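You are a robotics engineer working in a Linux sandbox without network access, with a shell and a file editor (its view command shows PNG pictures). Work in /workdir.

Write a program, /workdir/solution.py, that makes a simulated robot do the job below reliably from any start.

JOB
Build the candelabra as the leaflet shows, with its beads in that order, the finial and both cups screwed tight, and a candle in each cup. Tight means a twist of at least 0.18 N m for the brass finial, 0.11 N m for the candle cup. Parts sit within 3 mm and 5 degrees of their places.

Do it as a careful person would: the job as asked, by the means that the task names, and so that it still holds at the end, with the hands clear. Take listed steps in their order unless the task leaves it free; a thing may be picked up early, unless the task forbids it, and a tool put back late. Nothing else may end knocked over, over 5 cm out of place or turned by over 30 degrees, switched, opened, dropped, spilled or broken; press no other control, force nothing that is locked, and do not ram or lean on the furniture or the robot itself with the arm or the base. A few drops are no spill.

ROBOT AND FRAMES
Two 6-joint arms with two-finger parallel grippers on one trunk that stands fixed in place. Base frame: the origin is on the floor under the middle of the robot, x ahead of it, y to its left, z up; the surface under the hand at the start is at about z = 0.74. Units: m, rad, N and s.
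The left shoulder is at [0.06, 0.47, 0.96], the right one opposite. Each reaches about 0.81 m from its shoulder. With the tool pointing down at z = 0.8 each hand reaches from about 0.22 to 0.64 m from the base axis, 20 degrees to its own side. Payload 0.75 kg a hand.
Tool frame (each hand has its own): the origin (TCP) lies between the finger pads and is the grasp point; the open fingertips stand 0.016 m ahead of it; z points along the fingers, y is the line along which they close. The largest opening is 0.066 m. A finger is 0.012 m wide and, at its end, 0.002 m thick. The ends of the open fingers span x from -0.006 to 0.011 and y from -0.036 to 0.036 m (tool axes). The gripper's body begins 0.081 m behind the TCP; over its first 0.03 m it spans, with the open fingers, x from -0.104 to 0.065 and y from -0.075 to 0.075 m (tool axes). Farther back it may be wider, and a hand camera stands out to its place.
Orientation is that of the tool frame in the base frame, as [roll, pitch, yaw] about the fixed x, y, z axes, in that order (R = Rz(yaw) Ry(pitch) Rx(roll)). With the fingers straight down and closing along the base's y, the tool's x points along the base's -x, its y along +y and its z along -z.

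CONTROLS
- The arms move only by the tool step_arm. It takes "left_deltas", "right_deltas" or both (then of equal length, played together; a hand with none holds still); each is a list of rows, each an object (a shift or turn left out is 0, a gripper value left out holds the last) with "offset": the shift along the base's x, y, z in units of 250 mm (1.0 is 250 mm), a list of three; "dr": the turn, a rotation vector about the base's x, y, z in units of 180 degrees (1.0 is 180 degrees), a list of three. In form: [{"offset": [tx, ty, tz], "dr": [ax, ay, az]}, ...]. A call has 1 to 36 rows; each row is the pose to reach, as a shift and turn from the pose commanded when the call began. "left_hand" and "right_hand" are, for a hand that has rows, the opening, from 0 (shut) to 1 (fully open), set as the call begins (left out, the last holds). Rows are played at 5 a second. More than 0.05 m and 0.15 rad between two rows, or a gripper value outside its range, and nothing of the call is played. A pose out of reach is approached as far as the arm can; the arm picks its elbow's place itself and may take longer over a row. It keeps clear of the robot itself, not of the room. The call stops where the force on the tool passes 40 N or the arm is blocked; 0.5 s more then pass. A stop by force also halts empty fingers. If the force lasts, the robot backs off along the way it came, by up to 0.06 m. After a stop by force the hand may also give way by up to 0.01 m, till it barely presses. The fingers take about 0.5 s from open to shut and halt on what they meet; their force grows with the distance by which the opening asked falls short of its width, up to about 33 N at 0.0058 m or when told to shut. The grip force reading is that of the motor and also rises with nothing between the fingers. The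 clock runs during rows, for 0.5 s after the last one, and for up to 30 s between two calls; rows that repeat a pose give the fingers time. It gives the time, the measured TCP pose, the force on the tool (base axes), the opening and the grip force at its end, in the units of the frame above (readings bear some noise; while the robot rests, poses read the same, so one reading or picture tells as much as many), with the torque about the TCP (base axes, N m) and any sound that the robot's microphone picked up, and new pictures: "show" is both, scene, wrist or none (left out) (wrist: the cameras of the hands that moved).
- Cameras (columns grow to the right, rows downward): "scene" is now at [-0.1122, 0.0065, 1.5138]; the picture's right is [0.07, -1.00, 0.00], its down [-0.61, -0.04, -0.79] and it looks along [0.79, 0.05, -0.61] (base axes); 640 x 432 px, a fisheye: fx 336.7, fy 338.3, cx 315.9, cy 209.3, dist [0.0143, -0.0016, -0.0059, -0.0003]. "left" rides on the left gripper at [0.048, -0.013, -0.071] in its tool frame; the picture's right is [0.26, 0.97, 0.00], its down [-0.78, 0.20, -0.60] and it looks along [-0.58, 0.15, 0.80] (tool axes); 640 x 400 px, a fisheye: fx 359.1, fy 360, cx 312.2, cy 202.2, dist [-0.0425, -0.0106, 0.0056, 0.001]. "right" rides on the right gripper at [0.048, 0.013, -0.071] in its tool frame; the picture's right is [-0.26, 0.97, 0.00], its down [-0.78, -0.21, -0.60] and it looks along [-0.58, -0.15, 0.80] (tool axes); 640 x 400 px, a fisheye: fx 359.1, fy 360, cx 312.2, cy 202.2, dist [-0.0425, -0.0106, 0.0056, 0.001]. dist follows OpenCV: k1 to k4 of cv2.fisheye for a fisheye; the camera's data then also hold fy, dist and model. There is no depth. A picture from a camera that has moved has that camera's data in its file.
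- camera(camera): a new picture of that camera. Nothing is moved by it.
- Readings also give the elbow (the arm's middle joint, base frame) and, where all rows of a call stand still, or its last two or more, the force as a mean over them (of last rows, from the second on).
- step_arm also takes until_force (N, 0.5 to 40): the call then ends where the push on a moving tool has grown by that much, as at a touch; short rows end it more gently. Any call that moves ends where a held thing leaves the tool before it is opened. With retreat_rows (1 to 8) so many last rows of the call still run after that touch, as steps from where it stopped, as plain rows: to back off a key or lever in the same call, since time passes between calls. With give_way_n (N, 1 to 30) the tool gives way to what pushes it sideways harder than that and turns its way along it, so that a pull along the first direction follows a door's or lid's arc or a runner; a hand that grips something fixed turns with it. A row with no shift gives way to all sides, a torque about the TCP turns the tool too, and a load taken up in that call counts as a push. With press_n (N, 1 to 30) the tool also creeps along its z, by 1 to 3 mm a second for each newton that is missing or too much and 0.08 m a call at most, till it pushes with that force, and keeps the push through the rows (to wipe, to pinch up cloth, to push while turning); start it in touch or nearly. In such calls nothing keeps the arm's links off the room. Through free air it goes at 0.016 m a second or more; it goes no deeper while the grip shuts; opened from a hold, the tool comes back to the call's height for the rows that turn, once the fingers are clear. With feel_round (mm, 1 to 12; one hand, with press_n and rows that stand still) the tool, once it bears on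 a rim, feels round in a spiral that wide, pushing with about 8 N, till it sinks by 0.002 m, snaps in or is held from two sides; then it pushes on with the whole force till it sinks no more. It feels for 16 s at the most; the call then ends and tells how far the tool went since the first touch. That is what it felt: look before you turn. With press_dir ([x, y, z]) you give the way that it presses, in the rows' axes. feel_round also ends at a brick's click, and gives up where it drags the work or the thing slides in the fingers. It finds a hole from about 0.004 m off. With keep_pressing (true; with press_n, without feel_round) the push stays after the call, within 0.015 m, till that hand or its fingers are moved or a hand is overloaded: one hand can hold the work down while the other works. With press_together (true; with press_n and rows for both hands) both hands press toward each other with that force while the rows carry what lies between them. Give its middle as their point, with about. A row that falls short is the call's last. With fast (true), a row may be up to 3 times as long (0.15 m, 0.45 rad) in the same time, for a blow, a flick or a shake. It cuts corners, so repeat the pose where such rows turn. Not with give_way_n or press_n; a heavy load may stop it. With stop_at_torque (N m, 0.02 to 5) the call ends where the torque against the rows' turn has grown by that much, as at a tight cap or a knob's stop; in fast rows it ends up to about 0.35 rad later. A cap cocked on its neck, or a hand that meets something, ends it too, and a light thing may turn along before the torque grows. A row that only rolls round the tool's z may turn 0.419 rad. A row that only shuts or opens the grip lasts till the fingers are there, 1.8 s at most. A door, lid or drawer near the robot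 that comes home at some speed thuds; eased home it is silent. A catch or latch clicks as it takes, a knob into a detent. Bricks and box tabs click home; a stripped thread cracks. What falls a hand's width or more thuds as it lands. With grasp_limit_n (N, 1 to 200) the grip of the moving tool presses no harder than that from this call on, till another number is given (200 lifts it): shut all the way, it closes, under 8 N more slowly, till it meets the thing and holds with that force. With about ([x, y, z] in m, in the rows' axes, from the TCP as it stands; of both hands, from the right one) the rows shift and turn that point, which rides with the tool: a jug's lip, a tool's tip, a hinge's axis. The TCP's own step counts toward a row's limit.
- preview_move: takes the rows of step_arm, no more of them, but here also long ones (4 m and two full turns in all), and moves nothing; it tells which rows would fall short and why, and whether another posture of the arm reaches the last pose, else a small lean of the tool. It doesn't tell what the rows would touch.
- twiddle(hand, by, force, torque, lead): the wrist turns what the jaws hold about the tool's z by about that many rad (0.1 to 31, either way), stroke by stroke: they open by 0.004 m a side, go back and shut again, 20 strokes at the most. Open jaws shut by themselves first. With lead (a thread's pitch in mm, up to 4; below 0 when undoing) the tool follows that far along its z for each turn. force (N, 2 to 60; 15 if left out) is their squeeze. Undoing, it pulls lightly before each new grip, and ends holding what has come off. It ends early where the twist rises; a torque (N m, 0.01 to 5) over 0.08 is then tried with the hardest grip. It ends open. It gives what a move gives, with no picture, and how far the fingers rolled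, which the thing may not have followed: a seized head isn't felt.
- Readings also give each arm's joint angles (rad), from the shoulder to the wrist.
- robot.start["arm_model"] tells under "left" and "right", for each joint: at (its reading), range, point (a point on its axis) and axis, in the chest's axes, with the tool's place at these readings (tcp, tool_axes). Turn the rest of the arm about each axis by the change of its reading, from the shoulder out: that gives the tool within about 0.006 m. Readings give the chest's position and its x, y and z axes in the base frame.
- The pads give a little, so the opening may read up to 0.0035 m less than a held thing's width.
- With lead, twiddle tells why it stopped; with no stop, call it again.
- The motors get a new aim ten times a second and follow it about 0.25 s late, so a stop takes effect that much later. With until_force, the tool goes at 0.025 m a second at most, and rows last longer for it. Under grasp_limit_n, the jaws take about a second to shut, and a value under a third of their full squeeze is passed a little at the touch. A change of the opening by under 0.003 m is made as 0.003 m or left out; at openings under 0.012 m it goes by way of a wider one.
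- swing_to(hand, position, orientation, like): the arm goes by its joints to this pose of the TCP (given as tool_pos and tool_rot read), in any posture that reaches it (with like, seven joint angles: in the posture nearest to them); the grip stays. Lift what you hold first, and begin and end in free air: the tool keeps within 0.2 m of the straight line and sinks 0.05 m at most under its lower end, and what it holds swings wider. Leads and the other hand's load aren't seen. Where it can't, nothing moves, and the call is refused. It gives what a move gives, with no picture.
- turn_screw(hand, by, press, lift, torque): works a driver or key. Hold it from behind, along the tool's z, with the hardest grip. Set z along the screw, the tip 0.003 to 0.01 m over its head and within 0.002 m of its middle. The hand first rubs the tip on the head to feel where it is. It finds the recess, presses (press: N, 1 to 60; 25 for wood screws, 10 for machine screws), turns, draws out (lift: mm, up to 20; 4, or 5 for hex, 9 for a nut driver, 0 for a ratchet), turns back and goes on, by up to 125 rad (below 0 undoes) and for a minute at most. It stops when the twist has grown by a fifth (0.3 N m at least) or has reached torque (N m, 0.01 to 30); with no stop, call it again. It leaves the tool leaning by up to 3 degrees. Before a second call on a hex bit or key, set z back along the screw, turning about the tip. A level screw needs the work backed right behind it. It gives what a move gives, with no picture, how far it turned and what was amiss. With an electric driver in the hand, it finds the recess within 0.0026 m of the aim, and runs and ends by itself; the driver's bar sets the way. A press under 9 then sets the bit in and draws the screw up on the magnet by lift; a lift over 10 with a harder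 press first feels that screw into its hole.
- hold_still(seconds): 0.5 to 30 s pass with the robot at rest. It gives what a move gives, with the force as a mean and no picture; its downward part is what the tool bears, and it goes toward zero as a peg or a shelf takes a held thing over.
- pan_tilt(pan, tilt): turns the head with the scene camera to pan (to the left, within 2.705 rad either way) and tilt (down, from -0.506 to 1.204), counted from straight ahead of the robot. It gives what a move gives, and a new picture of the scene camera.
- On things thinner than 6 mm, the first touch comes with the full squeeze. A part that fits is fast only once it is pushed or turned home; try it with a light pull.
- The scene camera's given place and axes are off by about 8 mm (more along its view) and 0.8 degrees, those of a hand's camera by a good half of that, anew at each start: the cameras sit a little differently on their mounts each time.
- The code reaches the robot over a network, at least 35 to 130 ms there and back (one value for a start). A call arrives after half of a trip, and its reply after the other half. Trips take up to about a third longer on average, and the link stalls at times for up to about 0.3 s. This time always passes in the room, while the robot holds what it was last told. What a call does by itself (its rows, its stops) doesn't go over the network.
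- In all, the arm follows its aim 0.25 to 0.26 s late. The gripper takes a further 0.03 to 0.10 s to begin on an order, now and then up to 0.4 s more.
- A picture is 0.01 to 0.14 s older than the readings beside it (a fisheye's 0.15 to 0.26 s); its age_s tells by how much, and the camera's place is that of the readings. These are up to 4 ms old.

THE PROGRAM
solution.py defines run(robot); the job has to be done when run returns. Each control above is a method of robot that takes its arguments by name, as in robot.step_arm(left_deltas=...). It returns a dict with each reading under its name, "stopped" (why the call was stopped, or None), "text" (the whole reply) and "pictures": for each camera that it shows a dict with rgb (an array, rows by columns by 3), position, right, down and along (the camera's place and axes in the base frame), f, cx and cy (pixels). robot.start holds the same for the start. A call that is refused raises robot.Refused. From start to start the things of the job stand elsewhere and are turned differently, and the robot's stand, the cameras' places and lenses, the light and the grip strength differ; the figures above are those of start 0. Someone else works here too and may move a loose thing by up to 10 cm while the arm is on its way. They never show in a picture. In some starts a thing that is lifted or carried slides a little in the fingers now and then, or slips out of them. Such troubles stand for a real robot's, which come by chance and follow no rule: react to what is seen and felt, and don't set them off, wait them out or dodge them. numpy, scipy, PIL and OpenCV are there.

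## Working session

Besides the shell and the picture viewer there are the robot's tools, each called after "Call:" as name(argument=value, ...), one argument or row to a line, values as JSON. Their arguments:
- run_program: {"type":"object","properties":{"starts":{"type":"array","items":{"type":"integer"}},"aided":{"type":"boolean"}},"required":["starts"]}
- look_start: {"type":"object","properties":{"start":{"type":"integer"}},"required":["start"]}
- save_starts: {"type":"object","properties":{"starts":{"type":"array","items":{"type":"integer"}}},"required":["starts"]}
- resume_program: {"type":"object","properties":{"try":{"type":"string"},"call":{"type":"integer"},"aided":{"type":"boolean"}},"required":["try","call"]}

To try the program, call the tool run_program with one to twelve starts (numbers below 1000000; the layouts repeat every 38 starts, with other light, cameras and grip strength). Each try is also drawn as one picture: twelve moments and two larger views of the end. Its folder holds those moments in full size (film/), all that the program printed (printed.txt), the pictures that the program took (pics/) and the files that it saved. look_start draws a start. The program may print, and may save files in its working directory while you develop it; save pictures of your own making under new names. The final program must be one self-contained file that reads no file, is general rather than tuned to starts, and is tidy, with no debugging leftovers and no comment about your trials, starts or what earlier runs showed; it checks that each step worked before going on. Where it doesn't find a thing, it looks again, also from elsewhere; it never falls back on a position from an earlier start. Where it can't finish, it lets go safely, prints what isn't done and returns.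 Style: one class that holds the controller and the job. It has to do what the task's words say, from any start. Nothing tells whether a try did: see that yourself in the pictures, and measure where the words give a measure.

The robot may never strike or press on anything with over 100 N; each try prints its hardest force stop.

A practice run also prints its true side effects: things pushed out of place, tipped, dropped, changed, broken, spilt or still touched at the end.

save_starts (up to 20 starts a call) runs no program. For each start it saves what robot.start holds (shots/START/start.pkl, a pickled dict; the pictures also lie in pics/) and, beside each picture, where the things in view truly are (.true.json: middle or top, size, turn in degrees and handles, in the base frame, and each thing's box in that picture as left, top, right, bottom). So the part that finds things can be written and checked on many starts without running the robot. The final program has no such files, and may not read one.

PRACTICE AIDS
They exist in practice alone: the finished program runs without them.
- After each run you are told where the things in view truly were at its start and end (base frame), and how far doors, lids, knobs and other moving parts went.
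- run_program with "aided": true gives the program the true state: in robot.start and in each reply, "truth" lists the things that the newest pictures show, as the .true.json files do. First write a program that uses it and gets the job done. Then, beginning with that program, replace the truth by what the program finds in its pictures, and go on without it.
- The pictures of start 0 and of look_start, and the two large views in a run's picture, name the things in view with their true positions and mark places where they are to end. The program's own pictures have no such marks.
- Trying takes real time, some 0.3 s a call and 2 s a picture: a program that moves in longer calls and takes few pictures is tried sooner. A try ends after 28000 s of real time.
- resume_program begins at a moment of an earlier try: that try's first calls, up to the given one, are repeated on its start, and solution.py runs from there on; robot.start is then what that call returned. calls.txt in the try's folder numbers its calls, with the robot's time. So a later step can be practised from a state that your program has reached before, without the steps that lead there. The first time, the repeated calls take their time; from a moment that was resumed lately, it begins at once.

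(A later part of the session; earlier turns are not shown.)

View /workdir/start0/pics/000_scene.png

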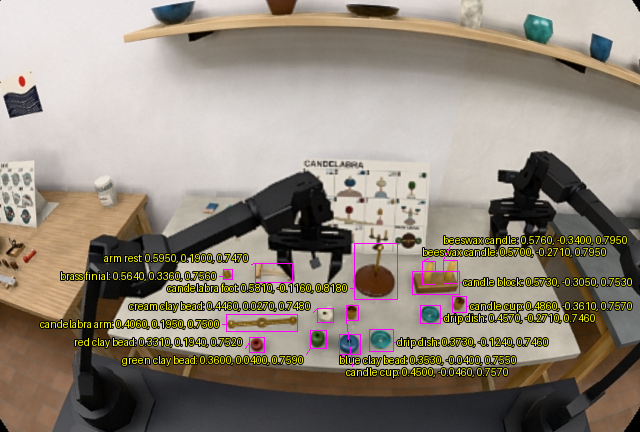

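```bash
cd /workdir; cat dev/err.py dev/fing.py dev/fr.py dev/mont.py dev/list.py; sed -n '/^def job/,$p' solution.py; python dev/list.py | head -60
```

```text
import sys; sys.path.insert(0,'dev')
from shapes import *
import pickle
np.set_printoptions(precision=1,suppress=True,linewidth=190)
pics=pickle.load(open('dev/ba.pkl','rb'))
def feats(c):
    h=c.cam[1]; p,R=pose(c.r,h); q=joints(c.r,h); _,_,_,ax,pt=fk(h,q,full=True); Rc=c.T0[:3,:3]; pc=c.T0[:3,3]
    J=np.vstack([Rc.T@np.cross(ax,pc-pt).T,Rc.T@ax.T])
    ms=[(0.8,(pt[1]+pt[2])/2,2),(0.9,(pt[2]+pt[3])/2,3),(0.8,pt[3]+R[:,2]*.08,6)]
    tau=sum(np.array([ax[j]@np.cross(x-pt[j],[0,0,-9.8*m])*(j<n) for j in range(6)]) for m,x,n in ms)
    dq=q-c.prev[-1] if c.prev else q*0
    for a in c.prev[::-1]: dq=np.where(abs(dq)<.004,q-a,dq)
    return dict(mount=(np.eye(6),[.003]*3+[.008]*3),off=(J,[.03]*6),grav=(J*tau,[.01]*6),back=(J*np.tanh(dq/.01),[.01]*6),gain=(J*(q-[0,.3,1.5,0,1.2,0]),[.02]*6),
      base=(np.block([[Rc.T,Rc.T@np.cross(np.eye(3),pc-SH[h]).T],[np.zeros((3,3)),Rc.T]]),[.003]*3+[.005]*3)),q,tau
if __name__=='__main__':
  for cam in sorted({c.cam for c in pics}):
    cs=[c for c in pics if c.cam==cam and cam[1]!='scene']
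    if len(cs)<8: continue
    F=[feats(c)[0] for c in cs]; Y=[np.r_[(D:=inv(c.T0)@c.T)[:3,3],rv(D[:3,:3])] for c in cs]
    Cv=[inv(c.A+np.eye(6)) for c in cs]; good=np.array([np.sqrt(np.diag(C)[3:].max())<.002 for C in Cv]); print(cam,len(cs),good.sum())
    for use in (['mount'],['mount','off'],['mount','off','grav'],['mount','off','grav','back'],['mount','off','grav','gain'],['mount','off','grav','base'],['mount','off','grav','back','gain','base']):
        J=[np.hstack([f[u][0] for u in use]) for f in F]; s=np.concatenate([F[0][u][1] for u in use]); W=[inv(C+np.diag([.0005]*3+[.002]*3)**2) for C in Cv]; w=np.ones(len(J))
        for _ in range(4):
            x=np.linalg.solve(np.diag(1/s**2)+sum(k*j.T@a@j for j,a,k in zip(J,W,w)),sum(k*j.T@a@y for j,a,y,k in zip(J,W,Y,w)))
            E=np.array([y-j@x for j,y in zip(J,Y)]); w=1/(1+np.array([e@a@e for e,a in zip(E,W)])/30)
        print('  ',use[-1],len(use),np.sqrt((E[good]**2).mean(0))*1e3,'|',*([x[i:i+6]*1e3 for i in range(0,len(x),6)] if use[-1]=='base' else [x[-6:]*1e3]))
import sys; sys.path.insert(0,'dev')
from shapes import *
import pickle
np.set_printoptions(precision=2,suppress=True,linewidth=170)
def finger(p,s):
    # tip z, tip x-, tip x+, tip thickness, root x-, root x+, root thickness, root inner y, tip inner y
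    return [solid('black',[(x,s*y,p[0]) for x in p[1:3] for y in (p[8],p[3])]+[(x,s*y,-30) for x in p[4:6] for y in (p[7],p[6])])]
P=np.array([16,-6,6,2,-14,16,20,0,0.]); Pi=P.copy(); ps=np.array([.02,1,1,.5,8,8,8,1,.2])
pics=[]
def add(st,r):
    for h,p in r['pictures'].items():
        if h!='scene':
            v=view(p); pics.append(NS(p=p,k=(st,h),gap=r[h+'_finger_gap'],M=inv(frame(*pose(r,h)[::-1]))@v.T))
for s in range(38): add(s,pickle.load(open(f'shots/{s}/start.pkl','rb')))
L=pickle.load(open('runs/006_start2/log.pkl','rb'))

keys=sorted({c.k for c in pics}); X={k:np.zeros(6) for k in keys}; n=len(P); N=n+6*len(keys); ms=np.array([.003]*3+[.006]*3)
for it,reach in enumerate((40,30,20,14,10,6,4,3,3,3,2,2)):
    A=np.diag(1/np.r_[ps,np.tile(ms,len(keys))]**2); B=-A@np.r_[P-Pi,np.concatenate([X[k] for k in keys])]; E=[]; ims=[]
    for k,m in {(2,'left'):[2.4,-1.8,-3.3],(2,'right'):[2.2,1.9,.2],(3,'left'):[1.7,-.2,-2.1],(13,'left'):[0,-4.9,.6],(26,'left'):[2.2,-3.2,-10.5]}.items():
        I=n+6*keys.index(k)+np.arange(3); A[I,I]+=1e7; B[I]+=1e7*(np.array(m)/1e3-X[k][:3])
    S={s:finger(P,s) for s in(-1,1)}; dS={s:np.stack([(finger(P+e*.01,s)[0].pts-S[s][0].pts)/.01 for e in np.eye(n)],-1) for s in S}
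    for ci,c in enumerate(pics):
        v=view(c.p); T=c.M@twist(X[c.k]); I=np.r_[:n,n+6*keys.index(c.k)+np.arange(6)]; outs=[]
        for s in S:
            U=inv(T)@frame(p=(0,s*c.gap/2,0)); o=outlines(v,[(S[s],U)])[0][3]; o=keep(o,apply(inv(U),o.P)[:,2]>-.02); outs.append((0,0,'black',o))
            e,w=edges(v,'black',o,reach); e+=.4; g=slope(v,o); dP=dS[s][o.i0]*(1-o.t[...,None])+dS[s][o.i1]*o.t[...,None]
            J=np.c_[np.einsum('ni,nij->nj',g@U[:3,:3],dP),-g,-np.cross(o.P,g)]; E+=list(e[w>.5]); w=w/(1+(e/(reach/2))**2)**2/(2+reach**2/4)
            A[np.ix_(I,I)]+=J.T@(J*w[:,None]); B[I]+=J.T@(w*e)
        if reach==2 and ci in(0,53,10,21): ims.append(draw(v,outs,1)[::-1,::-1])
    d=np.linalg.solve(A,B); P+=d[:n]
    for i,k in enumerate(keys): X[k]+=d[n+6*i:n+6*i+6]
    print(P,np.median(np.abs(E)))
for h in SH:
    Z=np.array([X[k] for k in keys if k[1]==h])*1e3; print(h,Z.mean(0),Z.std(0))
    M=np.array([c.M for c in pics if c.k[1]==h]); print(np.round(M.mean(0)[:3],5).tolist(),rv(M.mean(0)[:3,:3]).round(4).tolist(),M.std(0)[:3,3]*1e3)
for k in ((2,'left'),(2,'right'),(3,'left'),(13,'left'),(26,'left')): print(k,X[k]*1e3)
cv2.imwrite('view/a.png',np.vstack([np.hstack(ims[i:i+2]) for i in range(0,4,2)]))
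import sys; sys.path.insert(0,'dev')
from kin import *
import pickle
np.set_printoptions(precision=1,suppress=True,linewidth=190)
def torque(h,q):
    p,R,_,ax,pt=fk(h,q,full=True)
    ms=[(0.8,(pt[1]+pt[2])/2,2),(0.9,(pt[2]+pt[3])/2,3),(0.8,pt[3]+R[:,2]*.08,6)]
    return sum(np.array([ax[j]@np.cross(x-pt[j],[0,0,-9.8*m])*(j<n) for j in range(6)]) for m,x,n in ms)
for run in ('006_start2','007_start3','007_start13','007_start26'):
    L=[r for r in pickle.load(open(f'runs/{run}/log.pkl','rb'))[5:275] if 'time_s' in r]
    for h in SH:
        D=[(joints(b,h)-b['cmd'][h],joints(b,h)-joints(a,h),torque(h,joints(b,h)),bool(b['pictures'])) for a,b in zip(L,L[1:]) if b[h+'_tool_pos'][2]>.79]
        E,dq,tau,pic=map(np.array,zip(*D))
        if (abs(dq[:,1])>.03).sum()<30: continue
        print(run,h,end=' ')
        for j in range(6):
            k=abs(dq[:,j])>.03; s=np.sign(dq[k,j]); A=np.c_[s,tau[k,j],s*abs(tau[k,j])] if j in(1,2,4) else s[:,None]
            x=np.linalg.lstsq(A,E[k,j],rcond=None)[0]; print(j,x*1e3,'%.1f'%(np.median(abs(E[k,j]-A@x))*1480),end=' | ')
        print()
import sys,pickle,numpy as np,cv2
# usage: mont.py run out cols scale [indices]
L=pickle.load(open(f'runs/{sys.argv[1]}/log.pkl','rb'))
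cols=int(sys.argv[3]); sc=float(sys.argv[4])
idx=[]
for a in sys.argv[5:]:
    if '-' in a: b,c=a.split('-'); idx+=list(range(int(b),min(int(c)+1,len(L))))
    else: idx.append(int(a))
ims=[]
for i in idx or range(len(L)):
    for c,p in L[i].get('pictures',{}).items():
        im=p['rgb'][...,::-1]
        if c!='scene': im=im[::-1,::-1]
        im=cv2.resize(np.ascontiguousarray(im[:400]),None,fx=sc,fy=sc,interpolation=cv2.INTER_CUBIC if sc>1 else cv2.INTER_AREA)
        cv2.putText(im,f'{i}{c[0]}',(5,20),0,0.7,(0,0,255),2); ims.append(im)
while len(ims)%cols: ims.append(ims[0]*0)
cv2.imwrite(f'view/{sys.argv[2]}.png',np.vstack([np.hstack(ims[i:i+cols]) for i in range(0,len(ims),cols)]))
import json,pickle,numpy as np,collections
A=collections.defaultdict(list)
for s in range(38):
    seen=[]
    for c in ('scene','left','right'):
        for a in json.load(open(f'shots/{s}/pics/000_{c}.true.json'))['things']:
            if not any(b['name']==a['name'] and b['centre']==a['centre'] for b in seen): seen.append(a)
    for a in seen: A[a['name']].append(a['centre']+[a['yaw'],a['tilt']]+a['size']+[s])
    f=[a for a in seen if a['name']=='candelabra foot'][0]; r=[a for a in seen if a['name']=='candelabra arm'][0]
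    l=[a for a in seen if a['name']=='leaflet']
    print(s,len(seen),f['centre'][:2],f['yaw'],'arm',r['centre'],r['yaw'],r['tilt'],'leaf',(l[0]['centre'][:2],l[0]['yaw']) if l else None)
np.set_printoptions(precision=3,suppress=True,linewidth=150)
for k,v in A.items():
    v=np.array(v); print(k,len(v),v.min(0)[:-1],v.max(0)[:-1])
def job(c,robot):
    home={h:np.array([0.3,SH[h][1]*1.2,1.05]) for h in SH}
    for h in SH: c.sync(h); c.go(h,home[h],ori(h,home[h]))
    T=c.do('pan_tilt',pan=0,tilt=0.85)['truth']
    c.do('pan_tilt',pan=0.3,tilt=0.95); c.do('pan_tilt',pan=-0.3,tilt=0.75)
    tall=np.array([t['centre'][:2] for t in T if 'foot' in t['name'] or 'wax' in t['name']])
    parts=np.array([t['centre'][:2] for t in T if t['name'] not in('leaflet','modelling stick')])
    rng=np.random.default_rng(int(tall.sum()*1e4)%1000)
    for h in SH:
        n=0
        while n<26:
            pitch=rng.choice([0,0,0.3,0.6,0.75]); yaw=rng.uniform(-1,1)*(1.8 if pitch==0 else 0.5)
            a=parts[rng.integers(len(parts))]; z=rng.uniform(0.81,0.97); R=ori(h,[*a,z],pitch,yaw)
            p=np.r_[a+ori(h,[*a,z],0,yaw)[:2,0]*(z-0.76)*(0.5+pitch*1.5),z]
            up=np.r_[p[:2],0.97]; q=ik(h,p,R); q2=ik(h,up,R)
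            if q is None or q2 is None or min(q[2],q2[2])<0.6 or max(q[2],q2[2])>2.5 or min(q[4],q2[4])<0.3 or q2[4]>2 or p[0]>0.52 or p[0]<0.27: continue
            if z<0.93 and np.linalg.norm(tall-p[:2],axis=1).min()<0.16: continue
            c.go(h,up,R,joint=True)
            if rng.random()<0.5: c.go(h,p+[*rng.uniform(-.02,.02,2),-0.012],R)
            c.go(h,p,R,show='wrist',hold=2); c.go(h,up,R); n+=1
        c.go(h,home[h],ori(h,home[h]),joint=True)
0 15 [0.581, -0.116] 168.0 arm [0.406, 0.195, 0.75] 101.0 0 leaf None
1 15 [0.365, 0.057] -82.0 arm [0.492, 0.183, 0.754] -174.0 2 leaf None
2 16 [0.389, 0.007] 76.0 arm [0.466, 0.299, 0.753] 29.0 1 leaf ([0.724, -0.006], -86.0)
3 14 [0.473, -0.018] -92.0 arm [0.483, 0.403, 0.75] -171.0 0 leaf None
4 15 [0.492, 0.034] 43.0 arm [0.511, 0.34, 0.758] 0.0 8 leaf None
5 15 [0.46, 0.05] -90.0 arm [0.58, 0.101, 0.75] -73.0 0 leaf None
6 16 [0.48, -0.046] 152.0 arm [0.376, 0.417, 0.75] -85.0 0 leaf ([0.726, -0.042], -80.0)
7 15 [0.422, 0.024] -27.0 arm [0.391, 0.481, 0.75] 161.0 0 leaf None
8 16 [0.388, 0.072] 79.0 arm [0.541, 0.296, 0.75] -85.0 0 leaf ([0.716, 0.025], -100.0)
9 15 [0.575, -0.036] -38.0 arm [0.542, 0.366, 0.759] -62.0 6 leaf None
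10 15 [0.373, -0.044] 133.0 arm [0.653, 0.264, 0.75] 85.0 0 leaf None
11 16 [0.42, -0.041] -22.0 arm [0.568, 0.242, 0.764] 106.0 0 leaf ([0.79, -0.152], -75.0)
12 16 [0.506, 0.103] -87.0 arm [0.347, 0.434, 0.75] 144.0 0 leaf ([0.71, -0.047], -90.0)
13 16 [0.421, 0.073] -54.0 arm [0.378, 0.439, 0.75] -101.0 0 leaf ([0.678, 0.01], -102.0)
14 16 [0.343, 0.159] -64.0 arm [0.523, 0.48, 0.764] -77.0 0 leaf ([0.731, 0.215], -94.0)
15 16 [0.421, 0.043] -11.0 arm [0.394, 0.402, 0.75] -16.0 0 leaf ([0.654, -0.046], -101.0)
16 14 [0.449, 0.152] 92.0 arm [0.339, 0.473, 0.75] -149.0 0 leaf None
17 16 [0.5, 0.006] -178.0 arm [0.38, 0.441, 0.75] -146.0 0 leaf ([0.742, 0.203], -84.0)
18 16 [0.461, -0.057] 163.0 arm [0.43, 0.4, 0.75] 178.0 0 leaf ([0.709, 0.002], -101.0)
19 16 [0.518, -0.059] 71.0 arm [0.47, 0.158, 0.75] 78.0 0 leaf ([0.731, 0.096], -93.0)
20 16 [0.383, 0.012] 86.0 arm [0.539, 0.323, 0.764] 86.0 0 leaf ([0.679, -0.024], -89.0)
21 16 [0.258, -0.044] -133.0 arm [0.504, 0.159, 0.76] -102.0 6 leaf ([0.678, 0.074], -96.0)
22 16 [0.428, 0.142] -88.0 arm [0.399, 0.533, 0.75] 23.0 0 leaf ([0.719, 0.117], -83.0)
23 16 [0.452, 0.029] 175.0 arm [0.307, 0.28, 0.75] 175.0 0 leaf ([0.762, 0.071], -96.0)
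24 14 [0.407, -0.079] 112.0 arm [0.521, 0.158, 0.759] 80.0 5 leaf None
25 16 [0.459, -0.013] 2.0 arm [0.485, 0.278, 0.764] -97.0 0 leaf ([0.719, -0.094], -91.0)
26 15 [0.481, -0.073] 76.0 arm [0.502, 0.22, 0.76] -98.0 6 leaf None
27 15 [0.525, -0.061] 76.0 arm [0.674, 0.263, 0.753] 1.0 2 leaf None
28 14 [0.507, 0.091] -93.0 arm [0.584, 0.426, 0.753] 156.0 2 leaf None
29 16 [0.366, 0.174] -3.0 arm [0.541, 0.265, 0.764] 85.0 0 leaf ([0.71, 0.005], -92.0)
30 15 [0.502, 0.005] -178.0 arm [0.51, 0.272, 0.764] -103.0 0 leaf None
31 14 [0.45, 0.144] -5.0 arm [0.595, 0.244, 0.764] 78.0 8 leaf None
32 15 [0.538, 0.012] 178.0 arm [0.527, 0.399, 0.75] 3.0 0 leaf None
33 16 [0.429, 0.104] -124.0 arm [0.336, 0.493, 0.75] -110.0 0 leaf ([0.766, 0.04], -91.0)
34 15 [0.47, 0.158] 97.0 arm [0.656, 0.44, 0.753] -136.0 2 leaf None
35 15 [0.523, 0.122] -174.0 arm [0.333, 0.442, 0.75] 157.0 0 leaf None
36 16 [0.553, 0.138] 90.0 arm [0.51, 0.368, 0.754] -33.0 2 leaf ([0.735, 0.046], -91.0)
37 16 [0.465, 0.215] -2.0 arm [0.407, 0.516, 0.75] -50.0 0 leaf ([0.733, 0.15], -102.0)
candelabra foot 38 [   0.258   -0.116    0.818 -178.       0.       0.128    0.128    0.157] [  0.581   0.215   0.818 178.      0.      0.128   0.128   0.157]
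blue clay bead 38 [   0.232   -0.125    0.755 -177.       0.       0.053    0.053    0.03 ] [  0.605   0.487   0.755 179.      0.      0.053   0.053   0.03 ]
cream clay bead 38 [   0.203    0.016    0.748 -178.       0.       0.044    0.044    0.016] [  0.624   0.508   0.748 155.      0.      0.044   0.044   0.016]
green clay bead 38 [   0.226   -0.055    0.759 -177.       0.       0.04     0.04     0.038] [  0.599   0.39    0.759 173.      0.      0.04    0.04    0.038]
candelabra arm 38 [   0.307    0.101    0.75  -174.       0.       0.194    0.03     0.021] [  0.674   0.533   0.764 178.      8.      0.194   0.03    0.021]
red clay bead 38 [   0.232   -0.14     0.752 -174.       0.       0.034    0.034    0.024] [  0.613   0.492   0.752 171.      0.      0.034   0.034   0.024]
drip dish 76 [   0.232   -0.407    0.746 -178.       0.       0.056    0.056    0.012] [  0.693   0.23    0.746 179.      0.      0.056   0.056   0.012]
beeswax candle 76 [   0.392   -0.405    0.795 -130.       0.       0.022    0.022    0.098] [  0.663  -0.013   0.795 -63.      0.      0.022   0.022   0.098]
brass finial 38 [   0.218   -0.311    0.756 -176.       0.       0.026    0.026    0.031] [  0.738   0.422   0.756 178.      0.      0.026   0.026   0.031]
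candle cup 76 [   0.218   -0.381    0.757 -178.       0.       0.031    0.031    0.034] [  0.721   0.27    0.757 174.      0.      0.031   0.031   0.034]
candle block 38 [   0.406   -0.37     0.753 -130.       0.       0.13     0.06     0.026] [  0.663  -0.048   0.753 -63.      0.      0.13    0.06    0.026]
arm rest 32 [   0.404    0.19     0.747 -121.       0.       0.112    0.06     0.014] [  0.626   0.43    0.747 -57.      0.      0.112   0.06    0.014]
leaflet 20 [   0.654   -0.152    0.873 -102.       0.       0.42     0.193    0.265] [  0.79    0.215   0.873 -75.      0.      0.42    0.193   0.265]
modelling stick 1 [   0.758   -0.449    0.744 -111.       0.       0.017    0.165    0.009] [   0.758   -0.449    0.744 -111.       0.       0.017    0.165    0.009]
```

```bash
cd /workdir; python - <<'E'
import pickle
L=pickle.load(open('runs/007_start3/log.pkl','rb'))
print(len(L))
for i,r in enumerate(L):
    print(i,r.get('time_s'),list(r.get('pictures',{}).keys()),r.get('left_tool_pos'),r.get('right_tool_pos'),r.get('head pan, tilt'))
print(L[3]['text'])
r=[r for r in L[1:] if r['pictures']][3]
for k,p in r['pictures'].items(): print(k,{a:b for a,b in p.items() if a!='rgb'})
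print(L[0]['arm_model'])
E
ls runs/007_start3 runs/007_start3/film; cat runs/007_start3/calls.txt | head
```

```text
125
0 0.0 ['scene', 'right', 'left'] [0.28, 0.0776, 1.0764] [0.3284, -0.1312, 1.0184] [-0.26, 1.201]
1 0.8 [] [0.28, 0.0767, 1.0741] [0.3284, -0.1311, 1.0184] [-0.26, 1.201]
2 4.1 [] [0.2949, 0.5607, 1.0449] [0.3283, -0.1312, 1.0185] [-0.26, 1.201]
3 4.9 [] [0.2948, 0.5624, 1.0447] [0.3282, -0.1309, 1.017] [-0.26, 1.201]
4 7.8 [] [0.2954, 0.5631, 1.0454] [0.2976, -0.56, 1.0458] [-0.26, 1.201]
5 9.1 ['scene'] [0.2957, 0.5633, 1.0457] [0.2972, -0.562, 1.0461] [-0.002, 0.85]
6 10.4 ['scene'] [0.2963, 0.5633, 1.0451] [0.2974, -0.5621, 1.0463] [0.3, 0.948]
7 12.0 ['scene'] [0.2966, 0.5634, 1.0455] [0.2976, -0.5622, 1.0465] [-0.298, 0.75]
8 15.2 [] [0.2834, 0.0989, 0.9642] [0.2979, -0.5624, 1.047] [-0.298, 0.75]
9 16.7 [] [0.3048, 0.1043, 0.8338] [0.298, -0.5624, 1.0471] [-0.298, 0.75]
10 18.3 ['left'] [0.2853, 0.0976, 0.8332] [0.2981, -0.5624, 1.0472] [-0.298, 0.75]
11 19.8 [] [0.2855, 0.0946, 0.9479] [0.2982, -0.5624, 1.0472] [-0.298, 0.75]
12 22.8 [] [0.31, -0.0204, 0.9617] [0.2983, -0.5625, 1.0473] [-0.298, 0.75]
13 25.1 ['left'] [0.3101, -0.0225, 0.8385] [0.2984, -0.5625, 1.0473] [-0.298, 0.75]
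14 26.5 [] [0.3107, -0.0216, 0.9467] [0.2984, -0.5625, 1.0473] [-0.298, 0.75]
15 28.6 [] [0.2882, 0.2107, 0.9619] [0.2984, -0.5625, 1.0473] [-0.298, 0.75]
16 29.8 [] [0.3011, 0.2323, 0.8842] [0.2984, -0.5625, 1.0473] [-0.298, 0.75]
17 31.4 ['left'] [0.2836, 0.2184, 0.8837] [0.2984, -0.5625, 1.0473] [-0.298, 0.75]
18 32.5 [] [0.2846, 0.2157, 0.9543] [0.2984, -0.5625, 1.0472] [-0.298, 0.75]
19 35.5 [] [0.3006, 0.3936, 0.9652] [0.2985, -0.5626, 1.0472] [-0.298, 0.75]
20 36.4 [] [0.2907, 0.4145, 0.938] [0.2985, -0.5626, 1.0472] [-0.298, 0.75]
21 38.0 ['left'] [0.2961, 0.3978, 0.9481] [0.2985, -0.5626, 1.0471] [-0.298, 0.75]
22 38.9 [] [0.2968, 0.3977, 0.9605] [0.2985, -0.5626, 1.0471] [-0.298, 0.75]
23 41.7 [] [0.2846, 0.0092, 0.9627] [0.2985, -0.5626, 1.0471] [-0.298, 0.75]
24 44.0 ['left'] [0.2833, 0.0043, 0.8384] [0.2985, -0.5626, 1.047] [-0.298, 0.75]
25 45.4 [] [0.2832, 0.0066, 0.9429] [0.2985, -0.5626, 1.047] [-0.298, 0.75]
26 47.5 [] [0.2942, 0.2095, 0.9603] [0.2986, -0.5626, 1.0469] [-0.298, 0.75]
27 48.7 [] [0.2951, 0.2214, 0.8771] [0.2986, -0.5626, 1.0469] [-0.298, 0.75]
28 50.3 ['left'] [0.2922, 0.2151, 0.8815] [0.2986, -0.5626, 1.0469] [-0.298, 0.75]
29 51.6 [] [0.2922, 0.2145, 0.9541] [0.2986, -0.5626, 1.0469] [-0.298, 0.75]
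30 56.6 [] [0.4636, 0.3622, 0.9652] [0.2986, -0.5626, 1.0468] [-0.298, 0.75]
31 58.1 [] [0.4646, 0.3722, 0.8333] [0.2988, -0.5626, 1.0467] [-0.298, 0.75]
32 59.7 ['left'] [0.4613, 0.3652, 0.8351] [0.2988, -0.5626, 1.0467] [-0.298, 0.75]
33 61.2 [] [0.4638, 0.3648, 0.9496] [0.2988, -0.5626, 1.0467] [-0.298, 0.75]
34 66.4 [] [0.2747, 0.3202, 0.965] [0.2989, -0.5626, 1.0466] [-0.298, 0.75]
35 67.6 [] [0.2869, 0.3085, 0.887] [0.2989, -0.5626, 1.0466] [-0.298, 0.75]
36 69.3 ['left'] [0.2735, 0.3201, 0.8923] [0.2989, -0.5626, 1.0466] [-0.298, 0.75]
37 70.3 [] [0.2715, 0.3212, 0.9585] [0.2989, -0.5626, 1.0465] [-0.298, 0.75]
38 72.4 [] [0.4578, 0.4214, 0.9647] [0.2989, -0.5626, 1.0465] [-0.298, 0.75]
39 74.6 ['left'] [0.4613, 0.4239, 0.8185] [0.2989, -0.5626, 1.0465] [-0.298, 0.75]
40 76.1 [] [0.4573, 0.4252, 0.9502] [0.2989, -0.5626, 1.0465] [-0.298, 0.75]
41 78.8 [] [0.3009, 0.1286, 0.9568] [0.2989, -0.5626, 1.0464] [-0.298, 0.75]
42 80.5 ['left'] [0.2987, 0.1289, 0.9493] [0.2989, -0.5626, 1.0464] [-0.298, 0.75]
43 81.3 [] [0.2961, 0.1309, 0.9509] [0.2989, -0.5626, 1.0464] [-0.298, 0.75]
44 82.3 [] [0.2997, 0.1127, 0.9635] [0.2989, -0.5626, 1.0464] [-0.298, 0.75]
45 84.0 ['left'] [0.301, 0.1097, 0.9399] [0.2989, -0.5626, 1.0464] [-0.298, 0.75]
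46 84.8 [] [0.2988, 0.1114, 0.9504] [0.2989, -0.5626, 1.0464] [-0.298, 0.75]
47 86.6 [] [0.3238, 0.1014, 0.9555] [0.2989, -0.5626, 1.0464] [-0.298, 0.75]
48 88.2 ['left'] [0.3246, 0.1032, 0.9478] [0.2989, -0.5626, 1.0463] [-0.298, 0.75]
49 89.1 [] [0.3234, 0.1062, 0.9492] [0.2989, -0.5626, 1.0463] [-0.298, 0.75]
50 91.9 [] [0.3529, 0.1316, 0.964] [0.299, -0.5626, 1.0463] [-0.298, 0.75]
51 93.4 [] [0.3445, 0.1123, 0.8377] [0.299, -0.5626, 1.0463] [-0.298, 0.75]
52 95.0 ['left'] [0.3507, 0.1315, 0.8314] [0.299, -0.5626, 1.0463] [-0.298, 0.75]
53 96.5 [] [0.3526, 0.1315, 0.9479] [0.299, -0.5626, 1.0463] [-0.298, 0.75]
54 100.4 [] [0.4171, 0.4369, 0.9588] [0.299, -0.5626, 1.0463] [-0.298, 0.75]
55 101.8 [] [0.4082, 0.4368, 0.829] [0.299, -0.5626, 1.0462] [-0.298, 0.75]
56 103.5 ['left'] [0.4112, 0.4382, 0.8324] [0.299, -0.5626, 1.0462] [-0.298, 0.75]
57 104.9 [] [0.4144, 0.4393, 0.9541] [0.299, -0.5626, 1.0462] [-0.298, 0.75]
58 107.2 [] [0.3319, 0.2097, 0.9646] [0.299, -0.5626, 1.0462] [-0.298, 0.75]
59 109.2 ['left'] [0.3345, 0.2049, 0.8692] [0.299, -0.5626, 1.0462] [-0.298, 0.75]
60 110.5 [] [0.332, 0.2084, 0.95] [0.299, -0.5626, 1.0462] [-0.298, 0.75]
61 112.7 [] [0.2966, 0.0038, 0.9625] [0.299, -0.5626, 1.0462] [-0.298, 0.75]
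62 113.9 [] [0.2966, 0.0054, 0.8846] [0.299, -0.5626, 1.0462] [-0.298, 0.75]
63 115.6 ['left'] [0.2953, 0.0047, 0.8906] [0.299, -0.5626, 1.0462] [-0.298, 0.75]
64 116.6 [] [0.296, 0.0039, 0.9445] [0.299, -0.5626, 1.0462] [-0.298, 0.75]
65 118.3 [] [0.3648, -0.0008, 0.9433] [0.299, -0.5626, 1.0462] [-0.298, 0.75]
66 119.9 ['left'] [0.3651, -0.0012, 0.942] [0.2988, -0.5625, 1.0459] [-0.298, 0.75]
67 120.8 [] [0.3651, -0.0005, 0.9421] [0.2988, -0.5625, 1.0459] [-0.298, 0.75]
68 124.2 [] [0.4348, 0.4761, 0.9586] [0.2988, -0.5625, 1.0459] [-0.298, 0.75]
69 125.8 ['left'] [0.4323, 0.4782, 0.9395] [0.2988, -0.5625, 1.0459] [-0.298, 0.75]
70 126.7 [] [0.4294, 0.4784, 0.9527] [0.2988, -0.5625, 1.0459] [-0.298, 0.75]
71 129.5 [] [0.2871, 0.1244, 0.9644] [0.2988, -0.5625, 1.0459] [-0.298, 0.75]
72 130.6 [] [0.2896, 0.1299, 0.9311] [0.2988, -0.5625, 1.0459] [-0.298, 0.75]
73 132.2 ['left'] [0.2857, 0.1249, 0.9384] [0.2988, -0.5625, 1.0459] [-0.298, 0.75]
74 133.1 [] [0.2856, 0.1239, 0.9545] [0.2988, -0.5625, 1.0459] [-0.298, 0.75]
75 136.9 [] [0.4152, 0.4154, 0.96] [0.2988, -0.5625, 1.0459] [-0.298, 0.75]
76 138.4 [] [0.4187, 0.4273, 0.8233] [0.2988, -0.5625, 1.0459] [-0.298, 0.75]
77 140.0 ['left'] [0.4122, 0.4184, 0.8231] [0.2988, -0.5625, 1.0459] [-0.298, 0.75]
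78 141.4 [] [0.4104, 0.4169, 0.9527] [0.2988, -0.5625, 1.0459] [-0.298, 0.75]
79 143.7 [] [0.357, 0.1806, 0.9636] [0.2988, -0.5625, 1.0459] [-0.298, 0.75]
80 144.7 [] [0.3415, 0.1605, 0.9218] [0.2988, -0.5625, 1.0459] [-0.298, 0.75]
81 146.4 ['left'] [0.3575, 0.179, 0.9198] [0.2988, -0.5625, 1.0459] [-0.298, 0.75]
82 147.2 [] [0.3571, 0.1807, 0.9488] [0.2988, -0.5625, 1.0459] [-0.298, 0.75]
83 149.9 [] [0.2909, 0.1897, 0.9546] [0.2988, -0.5625, 1.0459] [-0.298, 0.75]
84 151.5 ['left'] [0.2922, 0.188, 0.9525] [0.2988, -0.5625, 1.0459] [-0.298, 0.75]
85 152.4 [] [0.29, 0.1897, 0.9543] [0.2988, -0.5625, 1.0459] [-0.298, 0.75]
86 154.4 [] [0.3837, 0.0501, 0.9618] [0.2988, -0.5625, 1.0459] [-0.298, 0.75]
87 155.4 [] [0.379, 0.0645, 0.9185] [0.2988, -0.5625, 1.0458] [-0.298, 0.75]
88 157.1 ['left'] [0.3858, 0.0497, 0.9244] [0.2988, -0.5625, 1.0458] [-0.298, 0.75]
89 157.9 [] [0.3854, 0.0497, 0.9413] [0.2988, -0.5625, 1.0458] [-0.298, 0.75]
90 160.2 [] [0.3148, 0.3124, 0.9649] [0.2988, -0.5625, 1.0458] [-0.298, 0.75]
91 162.0 ['left'] [0.3126, 0.3147, 0.9162] [0.2988, -0.5625, 1.0458] [-0.298, 0.75]
92 163.1 [] [0.3094, 0.3162, 0.9588] [0.2988, -0.5625, 1.0458] [-0.298, 0.75]
93 164.9 [] [0.2947, 0.1497, 0.9648] [0.2988, -0.5625, 1.0458] [-0.298, 0.75]
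94 167.2 ['left'] [0.2955, 0.1453, 0.8214] [0.2988, -0.5625, 1.0458] [-0.298, 0.75]
95 168.6 [] [0.2932, 0.1488, 0.9515] [0.2988, -0.5625, 1.0458] [-0.298, 0.75]
96 170.2 [] [0.285, 0.268, 0.9642] [0.2989, -0.5625, 1.0458] [-0.298, 0.75]
97 171.7 [] [0.2816, 0.2525, 0.834] [0.2988, -0.5625, 1.0458] [-0.298, 0.75]
98 173.3 ['left'] [0.2849, 0.2706, 0.8354] [0.2988, -0.5625, 1.0458] [-0.298, 0.75]
99 174.8 [] [0.2829, 0.2732, 0.9573] [0.2989, -0.5625, 1.0458] [-0.298, 0.75]
100 178.6 [] [0.3001, 0.5621, 1.0387] [0.2989, -0.5625, 1.0458] [-0.298, 0.75]
101 181.3 [] [0.3004, 0.5633, 1.0398] [0.3208, -0.2244, 0.9679] [-0.298, 0.75]
102 183.1 ['right'] [0.3003, 0.5635, 1.0405] [0.3229, -0.2203, 0.9245] [-0.298, 0.75]
103 184.2 [] [0.3004, 0.5636, 1.0407] [0.3217, -0.2219, 0.9542] [-0.298, 0.75]
104 185.6 [] [0.3005, 0.5636, 1.0413] [0.3307, -0.2461, 0.9603] [-0.298, 0.75]
105 187.2 ['right'] [0.3005, 0.5637, 1.0416] [0.3306, -0.2472, 0.9486] [-0.298, 0.75]
106 188.1 [] [0.3005, 0.5638, 1.0418] [0.328, -0.2506, 0.9544] [-0.298, 0.75]
107 189.9 [] [0.3007, 0.5641, 1.0421] [0.2796, -0.0681, 0.9641] [-0.298, 0.75]
108 192.0 ['right'] [0.3007, 0.5641, 1.0423] [0.2806, -0.0623, 0.8578] [-0.298, 0.75]
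109 193.2 [] [0.3007, 0.5641, 1.0425] [0.2799, -0.066, 0.9458] [-0.298, 0.75]
110 194.9 [] [0.3008, 0.5641, 1.0425] [0.4011, -0.1376, 0.9622] [-0.298, 0.75]
111 196.5 ['right'] [0.3007, 0.5641, 1.0426] [0.4041, -0.1361, 0.9334] [-0.298, 0.75]
112 197.5 [] [0.3007, 0.5641, 1.0427] [0.4029, -0.1378, 0.9509] [-0.298, 0.75]
113 199.3 [] [0.3007, 0.5642, 1.0429] [0.2747, -0.2759, 0.9627] [-0.298, 0.75]
114 200.8 [] [0.3007, 0.5642, 1.043] [0.2536, -0.294, 0.8528] [-0.298, 0.75]
115 202.4 ['right'] [0.3005, 0.5642, 1.0432] [0.2682, -0.2793, 0.8597] [-0.298, 0.75]
116 203.7 [] [0.3005, 0.5642, 1.0433] [0.2708, -0.278, 0.9583] [-0.298, 0.75]
117 206.4 [] [0.3005, 0.5642, 1.0434] [0.2742, 0.0424, 0.9618] [-0.298, 0.75]
118 207.2 [] [0.3005, 0.5642, 1.0435] [0.2751, 0.0287, 0.9139] [-0.298, 0.75]
119 208.9 ['right'] [0.3004, 0.5642, 1.0435] [0.2748, 0.0421, 0.9407] [-0.298, 0.75]
120 209.7 [] [0.3004, 0.5642, 1.0436] [0.2758, 0.0436, 0.9589] [-0.298, 0.75]
121 211.5 [] [0.3004, 0.5642, 1.0437] [0.2702, 0.0855, 0.9616] [-0.298, 0.75]
122 212.7 [] [0.3004, 0.5643, 1.0437] [0.2639, 0.0879, 0.8635] [-0.298, 0.75]
123 214.3 ['right'] [0.3003, 0.564, 1.0435] [0.2687, 0.0827, 0.8615] [-0.298, 0.75]
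124 215.6 [] [0.3003, 0.564, 1.0435] [0.2703, 0.0822, 0.9341] [-0.298, 0.75]
time_s: 4.9
left_tool_pos: [0.2948, 0.5624, 1.0447]
left_tool_rot: [3.14, -0.012, -2.77]
left_wrist_force: [-3.4, -3.4, -2.1]
left_torque: [-0.04, 0.18, 0.03]
left_finger_gap: 0.0659
left_finger_force: 0.1
left_joint angles: [-0.374, -0.342, 0.0, 1.972, -0.002, 1.524, -0.002]
left_elbow: [0.0191, 0.454, 1.263]
right_tool_pos: [0.3282, -0.1309, 1.017]
right_tool_rot: [-3.131, -0.01, -3.14]
right_wrist_force: [-1.1, 0.2, 1.9]
right_torque: [0.04, -0.06, 0.02]
right_finger_gap: 0.0659
right_finger_force: 0.0
right_joint angles: [0.901, 0.265, 0.0, 1.363, 0.002, 1.529, 0.899]
right_elbow: [0.144, -0.3631, 1.234]
chest position: [-0.0001, 0.0, 0.9599]
chest axes: [[1.0, 0.0, 0.0], [0.0, 1.0, 0.0], [0.0, 0.0, 1.0]]
head pan, tilt: [-0.26, 1.201]
left {'position': array([0.239 , 0.0789, 0.9043]), 'right': array([-0.3218,  0.9463,  0.0308]), 'down': array([0.7687, 0.2421, 0.5921]), 'along': array([ 0.5528,  0.2142, -0.8053]), 'f': 359.1, 'cx': 312.2, 'cy': 202.2, 'fy': 360.0, 'dist': array([-0.0425, -0.0106,  0.0056,  0.001 ]), 'model': 'fisheye', 'age_s': 0.202}
{'left': {'at': [1.06046, 0.34592, 0.0, 1.04371, 0.00017, 1.7668, 1.05924], 'range': [[-3.05433, 3.05433], [-1.81514, 1.22173], [0.0, 0.0], [0.03491, 3.10669], [-3.05433, 3.05433], [-1.8326, 2.19911], [-3.05433, 3.05433]], 'point': [[0.06, 0.47, -0.0481], [0.06, 0.47, 0.0], [0.06, 0.47, 0.0], [0.137, 0.3324, 0.2621], [0.2331, 0.1607, 0.2981], [0.2812, 0.0749, 0.3161], [0.2804, 0.0762, 0.2114]], 'axis': [[0.0, 0.0, -1.0], [0.8726, 0.4885, 0.0], [0.0, 0.0, 0.0], [0.8726, 0.4885, 0.0], [-0.4805, 0.8583, -0.1803], [0.8726, 0.4885, -0.0002], [0.0073, -0.0127, 0.9999]], 'slides': [False, False, False, False, False, False, False], 'tcp': [0.2798, 0.0774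, 0.1164], 'tool_axes': [[-1.0, 0.0004, 0.0065], [0.0005, 0.9999, 0.0127], [-0.0065, 0.0127, -0.9999]]}, 'right': {'at': [0.90042, 0.26232, 0.0, 1.36258, 0.00192, 1.52908, 0.89797], 'range': [[-3.05433, 3.05433], [-1.81514, 1.22173], [0.0, 0.0], [0.03491, 3.10669], [-3.05433, 3.05433], [-1.8326, 2.19911], [-3.05433, 3.05433]], 'point': [[0.06, -0.47, -0.048], [0.06, -0.47, 0.0], [0.06, -0.47, 0.0], [0.1441, -0.364, 0.2743], [0.2681, -0.2075, 0.2635], [0.3301, -0.1292, 0.2581], [0.3292, -0.1301, 0.1533]], 'axis': [[0.0, 0.0, 1.0], [-0.7836, 0.6212, 0.0], [0.0, 0.0, 0.0], [-0.7836, 0.6212, 0.0], [0.6203, 0.7825, -0.0541], [-0.7836, 0.6213, 0.0019], [-0.0092, -0.0085, -0.9999]], 'slides': [False, False, False, False, False, False, False], 'tcp': [0.3284, -0.1309, 0.0583], 'tool_axes': [[-1.0, -0.0017, 0.0084], [-0.0017, 1.0, -0.0085], [-0.0084, -0.0085, -0.9999]]}}
runs/007_start3:
calls.txt
film
film.png
log.pkl
pics
printed.txt
solution.py

runs/007_start3/film:
00_0s.png
01_10s.png
02_25s.png
03_44s.png
04_66s.png
05_84s.png
06_95s.png
07_114s.png
08_137s.png
09_162s.png
10_192s.png
11_216s.png
1 0.8 s swing_to
2 4.1 s step_arm
3 4.9 s swing_to
4 7.8 s step_arm
5 9.1 s pan_tilt
6 10.4 s pan_tilt
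7 12.0 s pan_tilt
8 15.2 s step_arm
9 16.7 s step_arm
10 18.3 s step_arm
```

```bash
cd /workdir; python - <<'E'
import pickle,cv2,numpy as np
ims=[]
for s in (3,5,13,20):
    L=pickle.load(open(f'runs/007_start{s}/log.pkl','rb'))
    im=L[5]['pictures']['scene']['rgb'][90:360,100:540,::-1]
    ims.append(cv2.resize(im,None,fx=2,fy=2,interpolation=cv2.INTER_CUBIC))
cv2.imwrite('view/a.png',np.vstack([np.hstack(ims[:2]),np.hstack(ims[2:])]))
E
```

```text
(no output)
```

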